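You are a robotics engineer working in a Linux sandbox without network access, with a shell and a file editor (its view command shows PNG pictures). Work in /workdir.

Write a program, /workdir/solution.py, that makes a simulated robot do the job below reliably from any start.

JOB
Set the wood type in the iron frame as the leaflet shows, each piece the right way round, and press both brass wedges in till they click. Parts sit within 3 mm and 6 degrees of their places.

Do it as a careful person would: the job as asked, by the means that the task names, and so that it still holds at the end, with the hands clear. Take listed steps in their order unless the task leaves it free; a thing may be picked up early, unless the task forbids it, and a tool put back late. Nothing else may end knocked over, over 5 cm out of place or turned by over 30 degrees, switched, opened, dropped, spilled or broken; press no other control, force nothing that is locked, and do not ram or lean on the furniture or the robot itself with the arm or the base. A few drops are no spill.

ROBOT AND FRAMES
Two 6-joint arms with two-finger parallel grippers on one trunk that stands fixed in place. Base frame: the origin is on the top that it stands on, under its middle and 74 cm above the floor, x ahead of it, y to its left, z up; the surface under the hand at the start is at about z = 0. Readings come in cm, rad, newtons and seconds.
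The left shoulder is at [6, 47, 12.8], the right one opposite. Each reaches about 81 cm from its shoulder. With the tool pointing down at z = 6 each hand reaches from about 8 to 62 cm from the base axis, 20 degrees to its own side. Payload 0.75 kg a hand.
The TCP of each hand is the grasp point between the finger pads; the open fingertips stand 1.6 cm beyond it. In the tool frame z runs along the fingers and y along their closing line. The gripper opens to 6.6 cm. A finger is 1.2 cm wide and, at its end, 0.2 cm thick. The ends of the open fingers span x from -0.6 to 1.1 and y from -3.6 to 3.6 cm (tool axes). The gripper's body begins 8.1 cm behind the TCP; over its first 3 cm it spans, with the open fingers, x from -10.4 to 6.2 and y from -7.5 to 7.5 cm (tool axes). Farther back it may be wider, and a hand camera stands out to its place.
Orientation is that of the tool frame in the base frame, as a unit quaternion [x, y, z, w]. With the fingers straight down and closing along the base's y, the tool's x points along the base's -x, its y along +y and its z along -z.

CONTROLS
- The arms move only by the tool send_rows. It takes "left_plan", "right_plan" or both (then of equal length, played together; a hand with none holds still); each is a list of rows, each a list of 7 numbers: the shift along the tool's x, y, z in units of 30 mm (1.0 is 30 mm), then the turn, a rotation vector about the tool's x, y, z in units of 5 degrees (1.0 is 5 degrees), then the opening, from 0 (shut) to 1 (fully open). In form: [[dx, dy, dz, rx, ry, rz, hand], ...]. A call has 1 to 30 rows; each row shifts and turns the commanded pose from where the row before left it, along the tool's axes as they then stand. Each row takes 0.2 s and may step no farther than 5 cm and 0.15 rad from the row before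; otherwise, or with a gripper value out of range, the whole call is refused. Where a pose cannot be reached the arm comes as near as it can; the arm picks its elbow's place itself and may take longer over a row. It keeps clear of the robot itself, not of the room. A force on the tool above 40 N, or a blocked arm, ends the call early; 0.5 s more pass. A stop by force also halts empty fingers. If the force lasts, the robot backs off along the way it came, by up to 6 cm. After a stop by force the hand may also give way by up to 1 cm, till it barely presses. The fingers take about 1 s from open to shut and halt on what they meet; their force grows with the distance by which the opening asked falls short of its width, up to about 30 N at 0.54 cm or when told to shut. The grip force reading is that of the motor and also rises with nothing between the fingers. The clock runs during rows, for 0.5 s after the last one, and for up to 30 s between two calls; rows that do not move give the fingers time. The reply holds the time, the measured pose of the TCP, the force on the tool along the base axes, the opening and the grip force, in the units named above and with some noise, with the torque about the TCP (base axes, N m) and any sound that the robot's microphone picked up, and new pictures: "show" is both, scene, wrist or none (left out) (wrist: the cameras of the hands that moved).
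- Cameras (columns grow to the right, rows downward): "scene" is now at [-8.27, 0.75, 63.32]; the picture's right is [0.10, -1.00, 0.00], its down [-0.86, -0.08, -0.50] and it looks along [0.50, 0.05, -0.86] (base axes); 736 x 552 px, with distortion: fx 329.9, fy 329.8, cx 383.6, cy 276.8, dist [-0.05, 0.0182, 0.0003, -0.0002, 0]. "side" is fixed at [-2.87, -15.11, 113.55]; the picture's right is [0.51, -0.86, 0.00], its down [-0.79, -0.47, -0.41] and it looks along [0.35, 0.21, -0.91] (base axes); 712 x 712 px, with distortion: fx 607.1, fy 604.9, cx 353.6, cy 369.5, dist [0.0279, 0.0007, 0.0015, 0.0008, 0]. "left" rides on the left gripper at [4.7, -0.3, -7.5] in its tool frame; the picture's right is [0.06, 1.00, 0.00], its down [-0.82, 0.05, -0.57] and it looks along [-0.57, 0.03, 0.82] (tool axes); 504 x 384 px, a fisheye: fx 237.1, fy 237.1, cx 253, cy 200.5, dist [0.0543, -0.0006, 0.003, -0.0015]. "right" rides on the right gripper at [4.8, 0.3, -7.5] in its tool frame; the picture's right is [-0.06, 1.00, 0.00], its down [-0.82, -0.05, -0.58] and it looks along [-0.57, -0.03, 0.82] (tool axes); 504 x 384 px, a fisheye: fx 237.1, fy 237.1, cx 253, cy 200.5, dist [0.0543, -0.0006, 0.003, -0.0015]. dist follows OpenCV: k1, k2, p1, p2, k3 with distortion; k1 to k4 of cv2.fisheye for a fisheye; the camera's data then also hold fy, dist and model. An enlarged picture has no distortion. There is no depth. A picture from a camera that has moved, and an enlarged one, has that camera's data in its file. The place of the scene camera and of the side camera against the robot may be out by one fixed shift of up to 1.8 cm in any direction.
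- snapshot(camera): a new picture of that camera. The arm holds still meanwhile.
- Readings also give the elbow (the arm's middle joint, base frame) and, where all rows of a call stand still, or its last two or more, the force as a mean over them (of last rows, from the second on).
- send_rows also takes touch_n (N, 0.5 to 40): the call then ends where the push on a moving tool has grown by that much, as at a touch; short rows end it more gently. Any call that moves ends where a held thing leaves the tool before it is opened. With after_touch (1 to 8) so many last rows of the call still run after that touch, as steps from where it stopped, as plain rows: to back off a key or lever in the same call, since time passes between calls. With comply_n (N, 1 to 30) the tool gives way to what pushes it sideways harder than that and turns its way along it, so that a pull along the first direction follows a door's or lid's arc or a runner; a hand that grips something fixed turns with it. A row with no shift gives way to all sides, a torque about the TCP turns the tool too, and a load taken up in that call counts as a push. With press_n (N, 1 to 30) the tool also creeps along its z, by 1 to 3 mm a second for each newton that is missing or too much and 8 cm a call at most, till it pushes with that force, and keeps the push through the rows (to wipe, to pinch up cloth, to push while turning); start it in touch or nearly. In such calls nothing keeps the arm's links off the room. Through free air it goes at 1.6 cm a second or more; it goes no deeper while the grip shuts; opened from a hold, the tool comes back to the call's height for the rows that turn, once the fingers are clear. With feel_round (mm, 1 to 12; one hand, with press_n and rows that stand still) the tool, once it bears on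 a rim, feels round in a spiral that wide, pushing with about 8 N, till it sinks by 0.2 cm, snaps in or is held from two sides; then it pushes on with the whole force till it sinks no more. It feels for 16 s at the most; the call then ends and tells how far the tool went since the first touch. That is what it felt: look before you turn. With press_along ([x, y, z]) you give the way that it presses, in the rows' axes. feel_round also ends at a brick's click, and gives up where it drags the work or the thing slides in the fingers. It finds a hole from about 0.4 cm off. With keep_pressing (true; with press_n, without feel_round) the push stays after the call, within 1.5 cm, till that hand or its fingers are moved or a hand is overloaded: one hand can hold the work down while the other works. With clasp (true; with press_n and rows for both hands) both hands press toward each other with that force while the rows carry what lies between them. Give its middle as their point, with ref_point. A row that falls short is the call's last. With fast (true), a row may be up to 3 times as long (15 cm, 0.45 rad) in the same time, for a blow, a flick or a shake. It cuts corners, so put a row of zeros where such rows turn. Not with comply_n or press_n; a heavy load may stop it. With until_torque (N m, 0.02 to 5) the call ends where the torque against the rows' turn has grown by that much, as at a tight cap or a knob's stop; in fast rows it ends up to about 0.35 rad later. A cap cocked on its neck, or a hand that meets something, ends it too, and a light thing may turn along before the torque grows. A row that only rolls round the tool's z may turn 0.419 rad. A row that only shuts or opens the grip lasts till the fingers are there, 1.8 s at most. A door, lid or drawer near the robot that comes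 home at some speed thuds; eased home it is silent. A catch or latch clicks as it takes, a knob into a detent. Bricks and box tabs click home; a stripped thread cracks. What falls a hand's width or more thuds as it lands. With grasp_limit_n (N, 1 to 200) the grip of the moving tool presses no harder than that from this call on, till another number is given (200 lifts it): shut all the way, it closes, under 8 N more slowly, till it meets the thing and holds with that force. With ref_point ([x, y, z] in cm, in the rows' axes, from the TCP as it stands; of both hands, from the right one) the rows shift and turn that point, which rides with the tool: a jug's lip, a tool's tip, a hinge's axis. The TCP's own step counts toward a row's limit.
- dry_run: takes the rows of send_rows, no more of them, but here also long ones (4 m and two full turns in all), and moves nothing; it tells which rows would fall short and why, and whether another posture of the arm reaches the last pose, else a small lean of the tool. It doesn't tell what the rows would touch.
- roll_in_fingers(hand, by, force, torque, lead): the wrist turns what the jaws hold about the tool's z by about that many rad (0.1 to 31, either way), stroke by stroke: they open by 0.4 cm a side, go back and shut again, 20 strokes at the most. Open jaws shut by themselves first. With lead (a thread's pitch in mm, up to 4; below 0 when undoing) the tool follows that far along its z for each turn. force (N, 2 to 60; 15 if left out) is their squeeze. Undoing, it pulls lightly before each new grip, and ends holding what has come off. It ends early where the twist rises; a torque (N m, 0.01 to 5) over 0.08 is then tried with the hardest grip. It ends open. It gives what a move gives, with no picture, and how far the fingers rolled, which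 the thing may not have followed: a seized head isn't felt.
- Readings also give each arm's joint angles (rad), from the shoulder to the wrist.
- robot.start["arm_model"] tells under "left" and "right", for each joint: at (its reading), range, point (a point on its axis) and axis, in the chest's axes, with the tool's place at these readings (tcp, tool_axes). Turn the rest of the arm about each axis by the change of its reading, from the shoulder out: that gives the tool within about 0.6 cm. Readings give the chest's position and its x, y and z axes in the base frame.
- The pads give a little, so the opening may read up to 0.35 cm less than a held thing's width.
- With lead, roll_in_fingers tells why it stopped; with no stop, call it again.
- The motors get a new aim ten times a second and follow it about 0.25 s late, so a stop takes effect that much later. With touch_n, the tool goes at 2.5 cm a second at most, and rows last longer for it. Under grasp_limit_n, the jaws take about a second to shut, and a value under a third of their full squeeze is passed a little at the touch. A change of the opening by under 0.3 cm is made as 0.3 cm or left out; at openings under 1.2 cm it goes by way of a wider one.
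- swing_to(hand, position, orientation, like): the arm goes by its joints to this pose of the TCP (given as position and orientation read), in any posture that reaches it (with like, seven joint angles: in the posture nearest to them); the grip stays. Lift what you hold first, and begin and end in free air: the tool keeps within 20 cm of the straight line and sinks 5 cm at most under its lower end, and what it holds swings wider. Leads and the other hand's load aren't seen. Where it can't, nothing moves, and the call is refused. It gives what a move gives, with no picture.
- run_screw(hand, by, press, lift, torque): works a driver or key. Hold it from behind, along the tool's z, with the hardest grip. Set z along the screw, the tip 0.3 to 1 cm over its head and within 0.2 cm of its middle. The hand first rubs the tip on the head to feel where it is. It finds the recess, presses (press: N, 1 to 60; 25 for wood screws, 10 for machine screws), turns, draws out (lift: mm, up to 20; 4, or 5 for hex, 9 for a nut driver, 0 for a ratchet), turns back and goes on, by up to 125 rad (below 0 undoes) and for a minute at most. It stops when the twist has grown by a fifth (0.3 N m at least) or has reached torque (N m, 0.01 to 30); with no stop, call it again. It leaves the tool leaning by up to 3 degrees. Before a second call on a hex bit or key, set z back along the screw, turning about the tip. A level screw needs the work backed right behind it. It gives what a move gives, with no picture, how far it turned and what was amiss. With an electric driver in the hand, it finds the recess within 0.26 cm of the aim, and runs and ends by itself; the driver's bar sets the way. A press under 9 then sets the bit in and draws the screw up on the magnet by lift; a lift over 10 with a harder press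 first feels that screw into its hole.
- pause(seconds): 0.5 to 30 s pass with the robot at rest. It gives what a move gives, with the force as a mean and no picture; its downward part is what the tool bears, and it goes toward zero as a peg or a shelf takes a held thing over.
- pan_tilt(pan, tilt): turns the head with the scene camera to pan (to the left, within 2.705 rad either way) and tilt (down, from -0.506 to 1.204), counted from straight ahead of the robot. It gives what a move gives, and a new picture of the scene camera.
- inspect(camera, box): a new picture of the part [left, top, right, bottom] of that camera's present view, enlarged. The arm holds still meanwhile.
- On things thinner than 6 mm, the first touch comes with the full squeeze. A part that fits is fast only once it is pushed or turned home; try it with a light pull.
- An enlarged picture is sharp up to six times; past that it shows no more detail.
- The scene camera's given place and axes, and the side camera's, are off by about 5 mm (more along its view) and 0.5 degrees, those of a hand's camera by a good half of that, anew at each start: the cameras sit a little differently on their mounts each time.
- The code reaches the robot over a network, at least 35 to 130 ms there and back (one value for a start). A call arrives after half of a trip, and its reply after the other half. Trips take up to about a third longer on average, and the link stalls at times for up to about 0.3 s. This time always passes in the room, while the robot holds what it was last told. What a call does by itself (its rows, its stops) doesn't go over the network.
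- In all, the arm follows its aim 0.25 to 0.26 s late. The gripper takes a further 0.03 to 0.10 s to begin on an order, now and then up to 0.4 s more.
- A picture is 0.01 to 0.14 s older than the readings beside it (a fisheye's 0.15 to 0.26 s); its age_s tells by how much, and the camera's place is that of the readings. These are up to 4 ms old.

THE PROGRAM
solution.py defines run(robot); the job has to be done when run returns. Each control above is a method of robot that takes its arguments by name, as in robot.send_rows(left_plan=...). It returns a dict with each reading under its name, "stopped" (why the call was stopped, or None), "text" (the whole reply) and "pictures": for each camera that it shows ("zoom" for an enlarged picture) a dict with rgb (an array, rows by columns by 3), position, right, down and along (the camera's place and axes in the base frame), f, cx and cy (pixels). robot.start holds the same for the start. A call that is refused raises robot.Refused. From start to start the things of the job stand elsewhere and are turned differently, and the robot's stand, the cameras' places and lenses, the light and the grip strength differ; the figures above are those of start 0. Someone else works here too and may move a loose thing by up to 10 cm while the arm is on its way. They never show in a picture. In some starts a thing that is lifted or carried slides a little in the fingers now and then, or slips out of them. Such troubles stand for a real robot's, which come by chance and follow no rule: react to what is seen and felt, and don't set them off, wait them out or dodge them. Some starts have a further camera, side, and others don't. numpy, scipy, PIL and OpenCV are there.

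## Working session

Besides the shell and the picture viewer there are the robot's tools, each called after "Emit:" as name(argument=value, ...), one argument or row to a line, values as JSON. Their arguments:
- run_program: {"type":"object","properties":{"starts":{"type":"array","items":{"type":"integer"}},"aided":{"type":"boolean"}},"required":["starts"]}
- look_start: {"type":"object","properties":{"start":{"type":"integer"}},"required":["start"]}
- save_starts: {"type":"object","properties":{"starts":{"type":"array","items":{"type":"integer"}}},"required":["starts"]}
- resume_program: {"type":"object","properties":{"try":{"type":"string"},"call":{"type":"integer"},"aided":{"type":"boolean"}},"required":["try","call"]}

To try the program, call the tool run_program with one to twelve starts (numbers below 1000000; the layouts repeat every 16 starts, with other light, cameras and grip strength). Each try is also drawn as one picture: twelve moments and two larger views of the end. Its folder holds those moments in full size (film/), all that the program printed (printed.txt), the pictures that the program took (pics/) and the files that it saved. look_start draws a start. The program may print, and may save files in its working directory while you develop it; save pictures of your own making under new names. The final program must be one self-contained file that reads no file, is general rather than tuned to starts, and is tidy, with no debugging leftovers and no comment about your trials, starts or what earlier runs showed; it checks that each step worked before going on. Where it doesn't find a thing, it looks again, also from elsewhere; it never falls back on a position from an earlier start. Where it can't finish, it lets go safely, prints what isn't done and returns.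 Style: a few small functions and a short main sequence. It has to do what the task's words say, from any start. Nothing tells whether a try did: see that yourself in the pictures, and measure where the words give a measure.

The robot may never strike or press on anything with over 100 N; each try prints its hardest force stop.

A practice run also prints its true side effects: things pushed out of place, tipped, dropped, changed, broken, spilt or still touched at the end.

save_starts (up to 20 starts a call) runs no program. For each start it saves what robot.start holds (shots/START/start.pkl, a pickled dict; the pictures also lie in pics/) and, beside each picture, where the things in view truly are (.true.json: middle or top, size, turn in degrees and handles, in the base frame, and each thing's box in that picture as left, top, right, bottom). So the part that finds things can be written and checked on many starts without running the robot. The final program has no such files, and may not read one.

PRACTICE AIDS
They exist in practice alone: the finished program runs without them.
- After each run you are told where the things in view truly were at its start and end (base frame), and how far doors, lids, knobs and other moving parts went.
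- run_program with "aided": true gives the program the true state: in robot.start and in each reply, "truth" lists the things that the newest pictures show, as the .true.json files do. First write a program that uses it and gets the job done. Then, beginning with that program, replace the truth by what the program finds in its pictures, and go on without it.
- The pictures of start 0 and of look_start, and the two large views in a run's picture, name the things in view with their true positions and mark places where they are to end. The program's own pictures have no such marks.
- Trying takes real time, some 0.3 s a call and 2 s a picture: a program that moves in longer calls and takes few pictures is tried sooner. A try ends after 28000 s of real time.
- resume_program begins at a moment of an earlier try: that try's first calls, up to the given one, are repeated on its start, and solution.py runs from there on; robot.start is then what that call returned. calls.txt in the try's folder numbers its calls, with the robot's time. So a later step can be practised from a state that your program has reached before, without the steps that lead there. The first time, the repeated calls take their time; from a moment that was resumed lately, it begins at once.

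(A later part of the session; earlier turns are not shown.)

```bash
cd /workdir && wc -l src/*.py && ls runs | tail -8
```

```text
   20 src/0_head.py
  125 src/a_geometry.py
  181 src/b_vision.py
  142 src/c_things.py
  212 src/d_arm.py
  188 src/e_finding.py
  217 src/f_bench.py
  227 src/g_planning.py
  558 src/h_actions.py
 1870 total
031_start116
031_start117
031_start118
031_start119
031_start122
031_start123
031_start135
031_start151
```

```bash
cd /workdir && cat src/h_actions.py
```

```text
# ---------------------------------------------------------------- moving about and looking

CALIBRATION_VIEWS = ((0, 0, 25), (70, 0, 21), (140, -20, 19), (30, -30, 19), (-40, 0, 17), (-90, -20, 19),
                     (-140, -20, 19), (0, 0, 17))  # the hand's turn and lean in degrees, and its distance
SEARCH_SPOTS = ((26, 64), (42, 52), (30, 30), (44, 20), (20, 8), (42, 0))  # on each arm's own side


def home(arm):
    return pose((26, arm.shoulder[1] * 0.93, 32), DOWN)


def park(bench, arm):
    """Take the arm up and aside, out of the way of the other arm and the head's view."""
    if arm.parked:
        return
    rise(arm)
    end, up = arm.joints_for(home(arm)), arm.joints_for(raised(arm.pose, max(0, 25 - arm.pose[2, 3])))
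    path = None if bench.heights is None else route(bench, arm, end)
    arm.follow(path or arm.line(arm.aim, up, 3) + arm.line(up, end, 3))
    arm.parked = True


def rise(arm):
    T = arm.hand(arm.aim)
    if T[2, 3] < carry_height(arm.held) - 0.3:
        arm.glide(raised(T, carry_height(arm.held) - T[2, 3]), step=1.0)


def travel(bench, arm, T):
    park(bench, bench.other(arm))
    go(bench, arm, T)


def go(bench, arm, T):
    """Take the hand to pose T round all that stands on the table."""
    rise(arm)
    path = route(bench, arm, arm.joints_for(T))
    if path is None:
        raise Trouble(f'the {arm.side} arm has no free way')
    arm.follow(path)
    if np.linalg.norm(arm.miss()) > 1.5:
        arm.start_afresh()
        raise Trouble(f'the {arm.side} arm did not get where it was sent')


def lower(arm, T):
    """Come down to pose T, which should be in free air."""
    if np.abs(arm.joints_for(T) - arm.aim).max() > 0.6:
        raise Trouble(f'the {arm.side} hand would have to swing round too low down')
    arm.glide(T)
    if arm.miss()[2] < 0.9 or arm.force[2] < 5:
        arm.settle()
    if arm.miss()[2] > 0.5:
        arm.start_afresh()
        raise Trouble(f'the {arm.side} hand met something on its way down')


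def fit_frame(bench, arm, view, angle=0.0):
    """Fit the frame in a view from the hand that may point `angle` off; None if it can't be made out."""
    camera = arm.camera(view)
    others = view.fingers + bench.bodies(camera) + ([(arm.held.cover, inv(arm.mount) @ arm.hold)] if arm.held else [])
    if angle:
        fit = search(view, FRAME, inv(camera) @ bench.frame, angle, [20 * angle] * 3 + [1.5 * angle] * 3, others)
    else:
        fit = Fit(view, FRAME, inv(camera) @ bench.frame, [0.15] * 3 + [0.008] * 3, others, reaches=(5, 4, 3, 2, 2))
    trace('frame', arm.side, fit.share, fit.count, untwist(inv(bench.frame) @ camera @ fit.pose) * [1, 1, 1, 57, 57, 57])  #D
    keep('frame', fit.pose)  #D
    return fit if fit.share > 0.55 and fit.count > 50 else None


def sight_frame(bench, arm, views, angle=0.0):
    """Learn the arm's errors from views of the frame."""
    for view in views:
        fit = fit_frame(bench, arm, view, angle)
        if fit:
            arm.note(view.joints, fit)
    arm.learn(bench.frame)


def sight_fingers(arm):
    """Find where the hand's camera sits from how it sees the fingertips; whether they were made out."""
    shape, expected = fingertips(arm.width), inv(arm.mount)
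    lens, steps = View(arm.robot.start['pictures'][arm.side]), np.linspace(-1, 1, 21)
    view = arm.look(lens.box_round(apply(expected, shape.corners) * (1.15, 1.15, 1), 0.3))
    view.fingers = []
    poses = [pose(shift) @ expected for shift in product(steps, steps, (-0.5, 0, 0.5))]
    T = poses[Edges(view, shape, expected).scores(np.array(poses), 4).argmax()]
    fit = Fit(view, shape, T, [0.5] * 3 + [0.002] * 3, reaches=(14, 8, 5, 3, 2, 2))
    trace('fingers', arm.side, fit.share, untwist(inv(fit.pose) @ expected))  #D
    if fit.share > 0.6:
        arm.mount = inv(fit.pose)
    return fit.share > 0.6


def hover(bench, arm, spot, yaw, lean, distance):
    """Take the hand to where its camera looks at a spot, if there is room; whether it went."""
    outward = math.atan2(*(spot - arm.shoulder)[1::-1])
    turn = rot('z', outward + np.radians(yaw)) @ DOWN @ rot('y', -np.radians(lean))
    T = pose(spot - turn @ (arm.mount[:3, 3] + distance * arm.mount[:3, 2]), turn)
    if not bench.allows(arm, arm.joints_for(T), FULL_WIDTH, bench.obstacles(), finger_gap=1.5):
        return False
    travel(bench, arm, T)
    return True


def calibrate(bench, arm):
    """Learn where the fingers truly are by looking at them and at the frame from several sides."""
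    inward = (arm.shoulder - bench.frame[:3, 3]) * (1, 1, 0)
    spot, fingers_seen, views = bench.frame[:3, 3] + max(5, np.linalg.norm(inward) - 56) * unit(inward), False, []
    arm.set_fingers(4.5)
    for angles in CALIBRATION_VIEWS:
        if hover(bench, arm, spot, *angles):
            fingers_seen = fingers_seen or sight_fingers(arm)
            if fingers_seen:
                views.append(arm.look())
                sight_frame(bench, arm, views[-1:], 0.14 if len(arm.sightings) < 2 else 0.08)
    arm.sightings = []
    sight_frame(bench, arm, views)
    if len(arm.sightings) < 4:
        raise Trouble(f'the {arm.side} hand could not make out the frame')
    arm.calibrated = True


def search_by_hand(bench):
    """Look for the pieces that the head cannot see with the hands' cameras."""
    for arm, (x, y) in product(bench.arms, SEARCH_SPOTS):
        arm.opening = FULL_WIDTH
        if bench.missing() and hover(bench, arm, np.array([x, y * np.sign(arm.shoulder[1]), 0]), 0, -15, 26):
            view = arm.look()
            for close_up in bench.scan(view, arm.camera(view)):
                bench.recognise(*close_up, [USUAL_RESTS, OTHER_RESTS], 0.6)


def sight_piece(bench, arm, piece, slide, needed=0.5, doubt=None):
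    """Fit a resting piece that may be `slide` off; its pose is corrected if the fit has the share that is `needed`."""
    view, T = arm.look(), levelled(piece.pose)
    camera, places = arm.camera(view), apply(T, piece.hull)[:, :2]
    others = view.fingers + bench.bodies(camera, piece, frame=True)
    chart = Chart(view, camera, places.min(0) - slide, places.max(0) + slide, 7, level=T[2, 3])
    turns = np.arange(-4, 5) * (0.02 if piece.long else 0.08)
    slid = chart.match(piece.shape, [swivelled(T, turn) for turn in turns])[2]
    lift = 0.15 if piece.kind in ('block', 'strip') else 0.03
    T, fit = fit_resting(view, camera, piece, [T, slid], others, doubt, lift)
    if bench.on_stone(T[:3, 3], margin=piece.size[0] / 2) and not bench.lies_flat(piece):
        tilted, askew = fit_askew(view, camera, piece, slid, chart, others)
        trace('   askew?', fit.merit, askew.merit, untwist(inv(T) @ tilted) * [1, 1, 1, 57, 57, 57])  #D
        T, fit = (tilted, askew) if askew.merit > fit.merit + 0.05 else (T, fit)
    trace('piece', piece.name, fit.share, fit.count, fit.ends, T[:3, 3], T[:3, 3] - piece.pose[:3, 3])  #D
    keep('piece', piece.name, fit.pose)  #D
    if piece.shows_in(fit, needed):
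        piece.pose = T
    return fit


def check_there(piece, fit, needed):
    """Only its ends tell if a long piece was moved along itself; where they don't show, the head is asked twice."""
    if not piece.shows_in(fit, needed) or (piece.long and fit.ends < 0.15 and len(piece.failed) < 2):
        raise Trouble(f'the {piece.name} is not where it was')


def sight_held(bench, arm, view):
    """Find how the held piece now sits between the fingers; whether it was made out.

    A plain stick's slide along itself looks like a tilt, and so does a wedge's tilt like a slide."""
    piece, wedge = arm.held, arm.held.kind == 'wedge'
    shape = piece.in_hand if abs(arm.hold[2, 2]) > 0.6 else piece.shape
    others = [] if wedge else view.fingers + bench.bodies(arm.camera(view), frame=True, sticks=True)
    across, gripped = np.abs(arm.hold[1, :3]).round(), inv(arm.mount) @ arm.first_hold
    plain, slide = piece.kind == 'stick', dict(block=0.3, stick=0.08).get(piece.kind, 0.15)
    spread = np.r_[np.where(across + (plain, 0, 0), 0.04, slide), 0.006 + (0 if wedge else 0.01) * across]
    fit = Fit(view, shape, gripped, spread, others, reaches=(8, 6, 4, 2, 2))
    if fit.share < 0.7:
        shifts = product([0] if plain else np.arange(-1.5, 1.6, 0.15), np.arange(0, 1.1, 0.15))
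        turns = [0] if wedge else np.arange(-0.45, 0.46, 0.015 if piece.long else 0.075)
        slips = np.array([pose((x, 0, z), rot('y', turn)) for (x, z), turn in product(shifts, turns)])
        slips = inv(arm.mount) @ slips @ arm.first_hold
        scores = Edges(view, shape, gripped, others).scores(slips, 3)
        slipped = Fit(view, shape, slips[scores.argmax()], spread, others)
        trace('   slip?', fit.share, fit.count, slipped.share, slipped.count)  #D
        if slipped.count > fit.count and slipped.share > max(0.5, fit.share + 0.14):
            fit, arm.first_hold = slipped, arm.mount @ slipped.pose
    trace('held', piece.name, fit.share, fit.count, untwist(inv(gripped) @ fit.pose) * [1, 1, 1, 57, 57, 57])  #D
    keep('held', piece.name, fit.pose)  #D
    if piece.shows_in(fit, 0.4):
        arm.hold = arm.mount @ fit.pose
    return piece.shows_in(fit, 0.4)


# ---------------------------------------------------------------- handling the pieces

def grasp(arm, piece, grip, hold):
    """Shut the fingers on a piece that is at pose `hold` in the hand's axes."""
    opening, width = arm.opening, grip_width(piece, grip)
    arm.set_fingers(0)
    trace('gripped', piece.name, arm.width, width, untwist(hold @ grip) * [1, 1, 1, 57, 57, 57])  #D
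    if not width - 0.5 < arm.width < width + 0.25:
        arm.set_fingers(opening)
        raise Trouble(f'the fingers missed the {piece.name}')
    arm.hold = arm.first_hold = pose(hold[:3, 3] * (1, 0, 1), inv(grip)[:3, :3])
    arm.held, piece.pose = piece, None


def pick(bench, piece, move):
    """Look at a piece from above and again from close by, take it and lift it; false if it lies another way round."""
    arm, before = move.arm, piece.pose
    arm.opening, above = move.opening, carried(piece.pose @ move.grip)
    if lean_of(above) > 0.5 and bench.allows(arm, arm.joints_for(plumb(above)), arm.opening, bench.obstacles()):
        above = plumb(above)
    travel(bench, arm, above)
    check_there(piece, sight_piece(bench, arm, piece, 2.5, doubt=0.15), 0.5)
    if (piece.pose[:3, :3] * before[:3, :3]).sum() < 2.5:
        return False
    leaning = lean_of(piece.pose @ move.grip) > lean_of(above) + 0.1
    if leaning:
        travel(bench, arm, carried(piece.pose @ move.grip))
    lower(arm, raised(piece.pose @ move.grip, 1.4))
    check_there(piece, sight_piece(bench, arm, piece, 0.8, needed=0.7 if leaning else 0.5), 0.35 if leaning else 0.5)
    lower(arm, piece.pose @ move.grip)
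    grasp(arm, piece, move.grip, inv(arm.pose) @ piece.pose)
    rise(arm)
    return True


def let_go(arm, spare):
    piece = arm.held
    piece.pose, arm.held = levelled(arm.pose @ arm.hold), None
    arm.set_fingers(arm.width + spare)
    arm.aim = arm.joints


def set_down(arm):
    """Lower the held piece straight down till it rests on the table or on something else, and let go."""
    while arm.held:
        foot = apply(arm.hand(arm.aim) @ arm.hold, arm.held.shape.corners)[:, 2].min()
        if foot < -0.05 or arm.miss()[2] > 0.5:
            return let_go(arm, 1.2)
        arm.glide(raised(arm.hand(arm.aim), -min(0.5, foot + 0.1)), step=0.3)


def put_down(bench, arm, T):
    """Lay the held piece on the table at pose T."""
    travel(bench, arm, carried(T @ inv(arm.hold), arm.held))
    sight_held(bench, arm, arm.look())
    lower(arm, raised(T @ inv(arm.hold), 0.8))
    set_down(arm)
    rise(arm)


def lay_aside(bench, arm):
    """Put down what the hand holds, if it still does."""
    piece = arm.held
    if piece is None:
        return
    arm.set_fingers(0)
    if arm.width < grip_width(piece, inv(arm.hold)) - 0.6:
        arm.held = None
        return
    rise(arm)
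    obstacles = bench.obstacles()
    for rest in USUAL_RESTS[piece.kind] + ON_SIDE + OTHER_RESTS[piece.kind]:
        for T in free_poses(bench, piece, rest, obstacles) if points_down(pose(turn=rest) @ inv(arm.hold)) else ():
            if room_for(bench, arm, raised(T @ inv(arm.hold), 0.6), arm.width + 1.2, obstacles):
                return put_down(bench, arm, T)
    raise Trouble(f'there is no room to put the {piece.name} down')


def hand_over(grip, bench, giver, T):
    """Hold the piece at pose T in the air, take it there with the other hand, and lay it down with that."""
    piece, taker = giver.held, bench.other(giver)
    travel(bench, giver, T @ inv(giver.hold))
    if not sight_held(bench, giver, giver.look()):
        raise Trouble(f'the {piece.name} cannot be made out in the hand')
    lower(giver, T @ inv(giver.hold))
    taker.opening = grip_width(piece, grip) + 2.5
    go(bench, taker, T @ grip @ BACK)
    try:
        lower(taker, T @ grip)
        grasp(taker, piece, grip, inv(taker.pose) @ giver.pose @ giver.hold)
        giver.held = None
        giver.set_fingers(giver.width + 2.5)
    finally:
        empty = giver if taker.held else taker
        empty.glide(empty.pose @ BACK)
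    lay_aside(bench, taker)


def on_the_way(piece, seat, way, forward, aside, height, tilt=0.0):
    """A pose of a piece near its seat: shifted along itself (`way` tells which end leads), aside, raised and tilted."""
    turn = Rotation.from_rotvec(way * tilt * piece.goal[:3, 1]).as_matrix() @ seat[:3, :3]
    foot = seat[:3, 3] * (1, 1, 0) + way * forward * piece.goal[:3, 0] + (0, aside, height)
    return pose(foot, turn) @ pose((0, 0, piece.size[2] / 2))


def entry(bench, piece, seat, way):
    """The steps, for `on_the_way`, that lead a piece to its seat: first in free air, then along the walls.

    A piece that fits closely between two walls goes in with one end first, is slid to that wall and levelled."""
    if piece.kind == 'block':
        neighbour = bench.pieces[bench.pieces.index(piece) - 1]
        least = 0 if neighbour.long else max(0, (inv(bench.frame) @ neighbour.pose - neighbour.goal)[0, 3])
        gap = way * min(least + 0.9, (least + HALF_X - seat[0, 3] - piece.size[0] / 2) / 2)
        return [(gap, 0, TYPE_HEIGHT + 0.5), (gap, 0, WALL + 0.35)], [(gap, 0, 0.25), (-0.25 * way, 0, 0.25)]
    if piece.kind == 'wedge':
        tilt = math.asin(1.1 / piece.size[0])
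        return ([(-0.45, 0, TYPE_HEIGHT + 0.9, tilt), (-0.45, 0, WALL + 0.9, tilt)],
                [(-0.45, 0, WALL, tilt), (0.35, 0, WALL, tilt), (0.3, 0, WALL - 0.55), (0.1, 0, 0.5)])
    aside = -np.sign(seat[1, 3]) if abs(seat[1, 3]) > 3 else 0
    return [(-1.5, aside, WALL + 1.9, 0.1)], [(-1.5, aside, 1.15, 0.1), (0.45, aside, 0.4), (0, aside, 0.2),
                                              (0, -0.2 * aside, 0.15), (0, -0.1 * aside, -0.05)]


def feel_for_wall(bench, arm, T, forward):
    """Slide the held piece on from pose T, 1.5 cm short of a wall, till it stops; that tells how it is held."""
    for distance in np.arange(1.0, 3.6, 0.5):
        arm.glide(pose(distance * forward) @ T @ inv(arm.hold), step=0.4)
        lag = -arm.miss() @ forward
        trace('   wall?', distance, lag, arm.force)  #D
        if lag > 0.42:
            arm.hold = arm.first_hold = inv(arm.pose) @ pose((1.5 - distance + lag) * forward) @ arm.pose @ arm.hold
            return
    raise Trouble(f'the {arm.held.name} did not meet the wall of the frame')


def hemmed_in(arm, backward):
    """Whether the held piece's trailing end has dropped behind its wall, so that the piece can't be drawn back."""
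    T = arm.pose
    arm.glide(pose(backward) @ T, step=0.4)
    lag = -arm.miss() @ backward
    trace('   hemmed in?', lag, arm.force)  #D
    arm.glide(T, step=0.4)
    return lag > 0.5


def try_entry(bench, arm, seat, way):
    """Lead the held piece into the frame; whether it got down to its seat."""
    piece = arm.held
    free, touching = ([bench.frame @ on_the_way(piece, seat, way, *step) for step in steps]
                      for steps in entry(bench, piece, seat, way))
    travel(bench, arm, carried(free[0] @ inv(arm.hold), piece))
    if not sight_held(bench, arm, arm.look()):
        raise Trouble(f'the {piece.name} cannot be made out in the hand')
    lower(arm, free[0] @ inv(arm.hold))
    view = arm.look()
    sight_held(bench, arm, view)
    sight_frame(bench, arm, [view])
    for T in free:
        lower(arm, T @ inv(arm.hold))
    for T in touching:
        arm.glide(T @ inv(arm.hold), step=0.4)
        trace('touch', untwist(inv(T) @ arm.pose @ arm.hold)[3:] * 57, (inv(bench.frame) @ arm.pose @ arm.hold)[:3, 3] - seat[:3, 3], 'aim', (inv(bench.frame) @ T)[:3, 3] - seat[:3, 3], arm.force, arm.joints[2])  #D
        truth(bench, arm, piece)  #D
        if piece.long and T is touching[0]:
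            feel_for_wall(bench, arm, T, way * bench.frame[:3, 0])
    height = (inv(bench.frame) @ arm.pose @ arm.hold)[2, 3] - piece.goal[2, 3]
    if piece.long and 0.3 < height < 1.1:
        return hemmed_in(arm, -way * bench.frame[:3, 0])
    return height < dict(wedge=1.1, block=0.7).get(piece.kind, 0.45)


def insert(bench, arm, T):
    """Set the held piece on its seat in the frame, at pose T, and see that it is there."""
    piece, seat = arm.held, inv(bench.frame) @ T
    way = np.sign((piece.goal[:3, 0] @ (seat @ inv(arm.hold))[:3, :3]) @ (-1, 1, 0))
    if not any(try_entry(bench, arm, seat, way * end) for end in (1, -1, 1)):
        raise Trouble(f'the {piece.name} does not go into the frame')
    let_go(arm, 0.6)
    piece.pose[2, 3] = STONE_TOP + piece.goal[2, 3]
    rise(arm)
    seen = piece.shows_in(sight_piece(bench, arm, piece, 1.2, needed=0.35), 0.35)
    trace('in frame', piece.name, untwist(inv(piece.goal) @ inv(bench.frame) @ piece.pose) * [1, 1, 1, 57, 57, 57])  #D
    truth(bench, arm, piece)  #D
    if not (seen and bench.is_set(piece)):
        raise Trouble(f'the {piece.name} was not seen in its place')


def bare_hand(bench, poses):
    """The arm and the half turn about z with which shut fingers best reach poses given in the frame's axes."""
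    choices = []
    for arm, turn, lean in product(bench.arms, (np.eye(4), HALF_TURN), np.radians([0, 10, 20])):
        outward = unit((bench.frame[:3, 3] - arm.shoulder) * (1, 1, 0))
        tipped = Rotation.from_rotvec(lean * np.cross(outward, (0, 0, 1))).as_matrix()
        hands = [pose((bench.frame @ T)[:3, 3], tipped @ (bench.frame @ T @ turn)[:3, :3]) for T in poses]
        joints = [arm.joints_for(T) for T in hands + [carried(hands[0])]]
        if all(arm.reaches(q) and bench.allows(arm, q, 0, bench.obstacles(), finger_gap=-2) for q in joints):
            cost = strain(arm, hands[0]) + 0.3 * arm.parked + 0.05 * abs(joints[0][5] - arm.aim[5])
            choices.append((cost, arm, hands))
    if not choices:
        raise Trouble('no hand reaches into the frame')
    return min(choices, key=lambda choice: choice[0])[1:]


def reach_in(bench, points, way):
    """Bring shut fingers, closing along `way`, over the first of some points in the frame; the hand's poses at them."""
    arm, hands = bare_hand(bench, [grip_pose(point, way, (0, 0, -1)) for point in points])
    arm.opening = 0.0
    travel(bench, arm, carried(hands[0]))
    sight_frame(bench, arm, [arm.look()])
    return arm, hands


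def push(bench, pieces, start, end):
    """Close pieces up by pushing them along the stone, with shut fingertips, from one point of the frame to another."""
    save_state(bench)  #D
    step = (start, *(piece.moves for piece in pieces))
    if step in bench.done:
        return
    start, end = np.array(start), np.array(end)
    way = unit((end - start) * (1, 1, 0))
    points = [(*start[:2], TYPE_HEIGHT + 0.3), start, end, end - 0.5 * way]
    arm, (above, first, last, back) = reach_in(bench, points, way)
    lower(arm, above)
    lower(arm, raised(first, 0.6))
    arm.glide(first, last, step=0.3)
    short = (end - (inv(bench.frame) @ arm.pose)[:3, 3]) @ way
    trace('pushed', (inv(bench.frame) @ arm.pose)[:3, 3], end, arm.force, short)  #D
    arm.glide(back, step=0.3)
    rise(arm)
    if short > 0.85:
        raise Trouble(f'the {pieces[0].name} does not close up')
    bench.done.add(step)
    for piece in pieces:
        piece.pose = bench.frame @ piece.goal
        truth(bench, arm, piece)  #D


def bear_down(bench, arm, wedge):
    """From just above a wedge, press harder and harder; whether it clicked, and where the fingertips got to."""
    arm.heard, down = [], arm.pose[2, :3] * -1
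    for force in (6, 14, 21, 28):
        arm.send([[0] * 7] * 12, press_n=force, press_along=list(down))
        tips = (inv(bench.frame) @ arm.pose)[:3, 3]
        trace('press', force, tips, arm.force, arm.heard)  #D
        clicked = any(word in sound for sound in arm.heard for word in ('snap', 'click'))
        if clicked or tips[2] > wedge.size[2] + 0.5:
            break
    arm.send([[*(-0.3 * down), 0, 0, 0, 0]] * 4)
    arm.start_afresh()
    return clicked, tips


def press(bench, wedge):
    """Press a wedge down till it clicks; as the arm gives way sideways under the load, later tries allow for that."""
    save_state(bench)  #D
    if wedge.name in bench.done:
        return
    arm, (above,) = reach_in(bench, [(*wedge.goal[:2, 3], wedge.size[2] + 0.8)], wedge.goal[:3, 1])
    for _ in range(3):
        lower(arm, above)
        clicked, tips = bear_down(bench, arm, wedge)
        truth(bench, arm, wedge)  #D
        if clicked:
            bench.done.add(wedge.name)
            return rise(arm)
        if tips[2] > wedge.size[2] + 0.5:
            break
        above = pose(bench.frame[:3, :2] @ np.clip(wedge.goal[:2, 3] - tips[:2], -0.25, 0.25)) @ above
    rise(arm)
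    wedge.pose = None
    raise Trouble(f'the {wedge.name} did not click')


# ---------------------------------------------------------------- the job

def set_piece(bench, piece):
    """Bring a piece into the frame, by way of the table if it has to be turned or to change hands."""
    save_state(bench)  #D
    while not bench.is_set(piece):
        if piece.pose is None:
            raise Trouble(f'the {piece.name} was not found')
        if piece.moves >= MOST_MOVES:
            raise Trouble(f'the {piece.name} has been moved too often')
        move = next_move(bench, piece)
        trace('MOVE', piece.name, move.arm.side, 'final' if move.finish is insert else move.target[:3, 3], move.cost, move.opening,  #D
              np.degrees(lean_of(piece.pose @ move.grip)), np.degrees(lean_of(move.target @ move.grip)))  #D
        try:
            taken = pick(bench, piece, move)
            piece.moves += 1
            if taken:
                move.finish(bench, move.arm, move.target)
        except Trouble:
            piece.failed.append(move)
            raise


def clear_hands(bench):
    for arm in bench.arms:
        lay_aside(bench, arm)
    for arm in bench.arms:
        park(bench, arm)


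def get_ready(bench):
    """Empty and park the hands, find everything, and get to know the arms."""
    clear_hands(bench)
    if bench.heights is None:
        bench.map_table()
    bench.survey()
    for arm in bench.arms:
        if not arm.calibrated:
            calibrate(bench, arm)
            trace('errors', np.degrees(arm.errors[:6]), arm.errors[6:9], np.degrees(arm.errors[9:12]))  #D
    search_by_hand(bench)


def confirm(bench, pieces, is_right):
    """Check from the head, with the hands out of the way, that pieces are where they belong."""
    clear_hands(bench)
    bench.check_frame()
    for piece in pieces:
        if not is_right(piece):
            raise Trouble(f'the {piece.name} is not seen in its place')


def set_type(bench):
    """The leaflet's steps; those that are done already are passed over."""
    strip, far_stick, near_stick, *blocks, long_wedge, short_wedge = bench.pieces
    set_piece(bench, strip)
    set_piece(bench, far_stick)
    push(bench, [far_stick, strip], (0, -0.9, 0.7), (0, 1.9, 0.7))
    for piece in [near_stick] + blocks:
        set_piece(bench, piece)
    push(bench, [near_stick] + blocks, (0, -5.78, 1.0), (0, -4.4, 0.8))
    push(bench, blocks[::-1], (11.1, -0.2, 1.2), (10.0, -0.2, 1.2))
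    confirm(bench, bench.pieces[:-2], bench.is_set)
    for wedge in (long_wedge, short_wedge):
        set_piece(bench, wedge)
        press(bench, wedge)
    confirm(bench, bench.pieces, bench.sits_true)


def give_up(bench):
    """Leave the hands empty and clear, and say what is left to do."""
    for arm in bench.arms:
        for step in (partial(lay_aside, bench), set_down, partial(park, bench)):
            try:
                step(arm)
            except Exception as trouble:
                print(f'Trouble in clearing the {arm.side} hand: {trouble}.')
    for piece in bench.pieces:
        if not bench.sits_true(piece):
            print(f'Not done: the {piece.name} is not in its place.')
        elif piece.kind == 'wedge' and piece.name not in bench.done:
            print(f'Not done: the {piece.name} was not heard to click.')


def run(robot):
    bench, troubles = Bench(robot), Counter()
    while max(troubles.values(), default=0) < 4 and sum(troubles.values()) < 30:
        try:
            get_ready(bench)
            set_type(bench)
            return print('The type is set, and both wedges have clicked.')
        except Exception as trouble:
            print(f'Looking again, because {trouble}.')
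            trace('TROUBLE', trouble)  #D
            isinstance(trouble, Trouble) or __import__('traceback').print_exc(file=__import__('sys').stdout)  #D
            troubles[str(trouble)] += 1
    give_up(bench)
```

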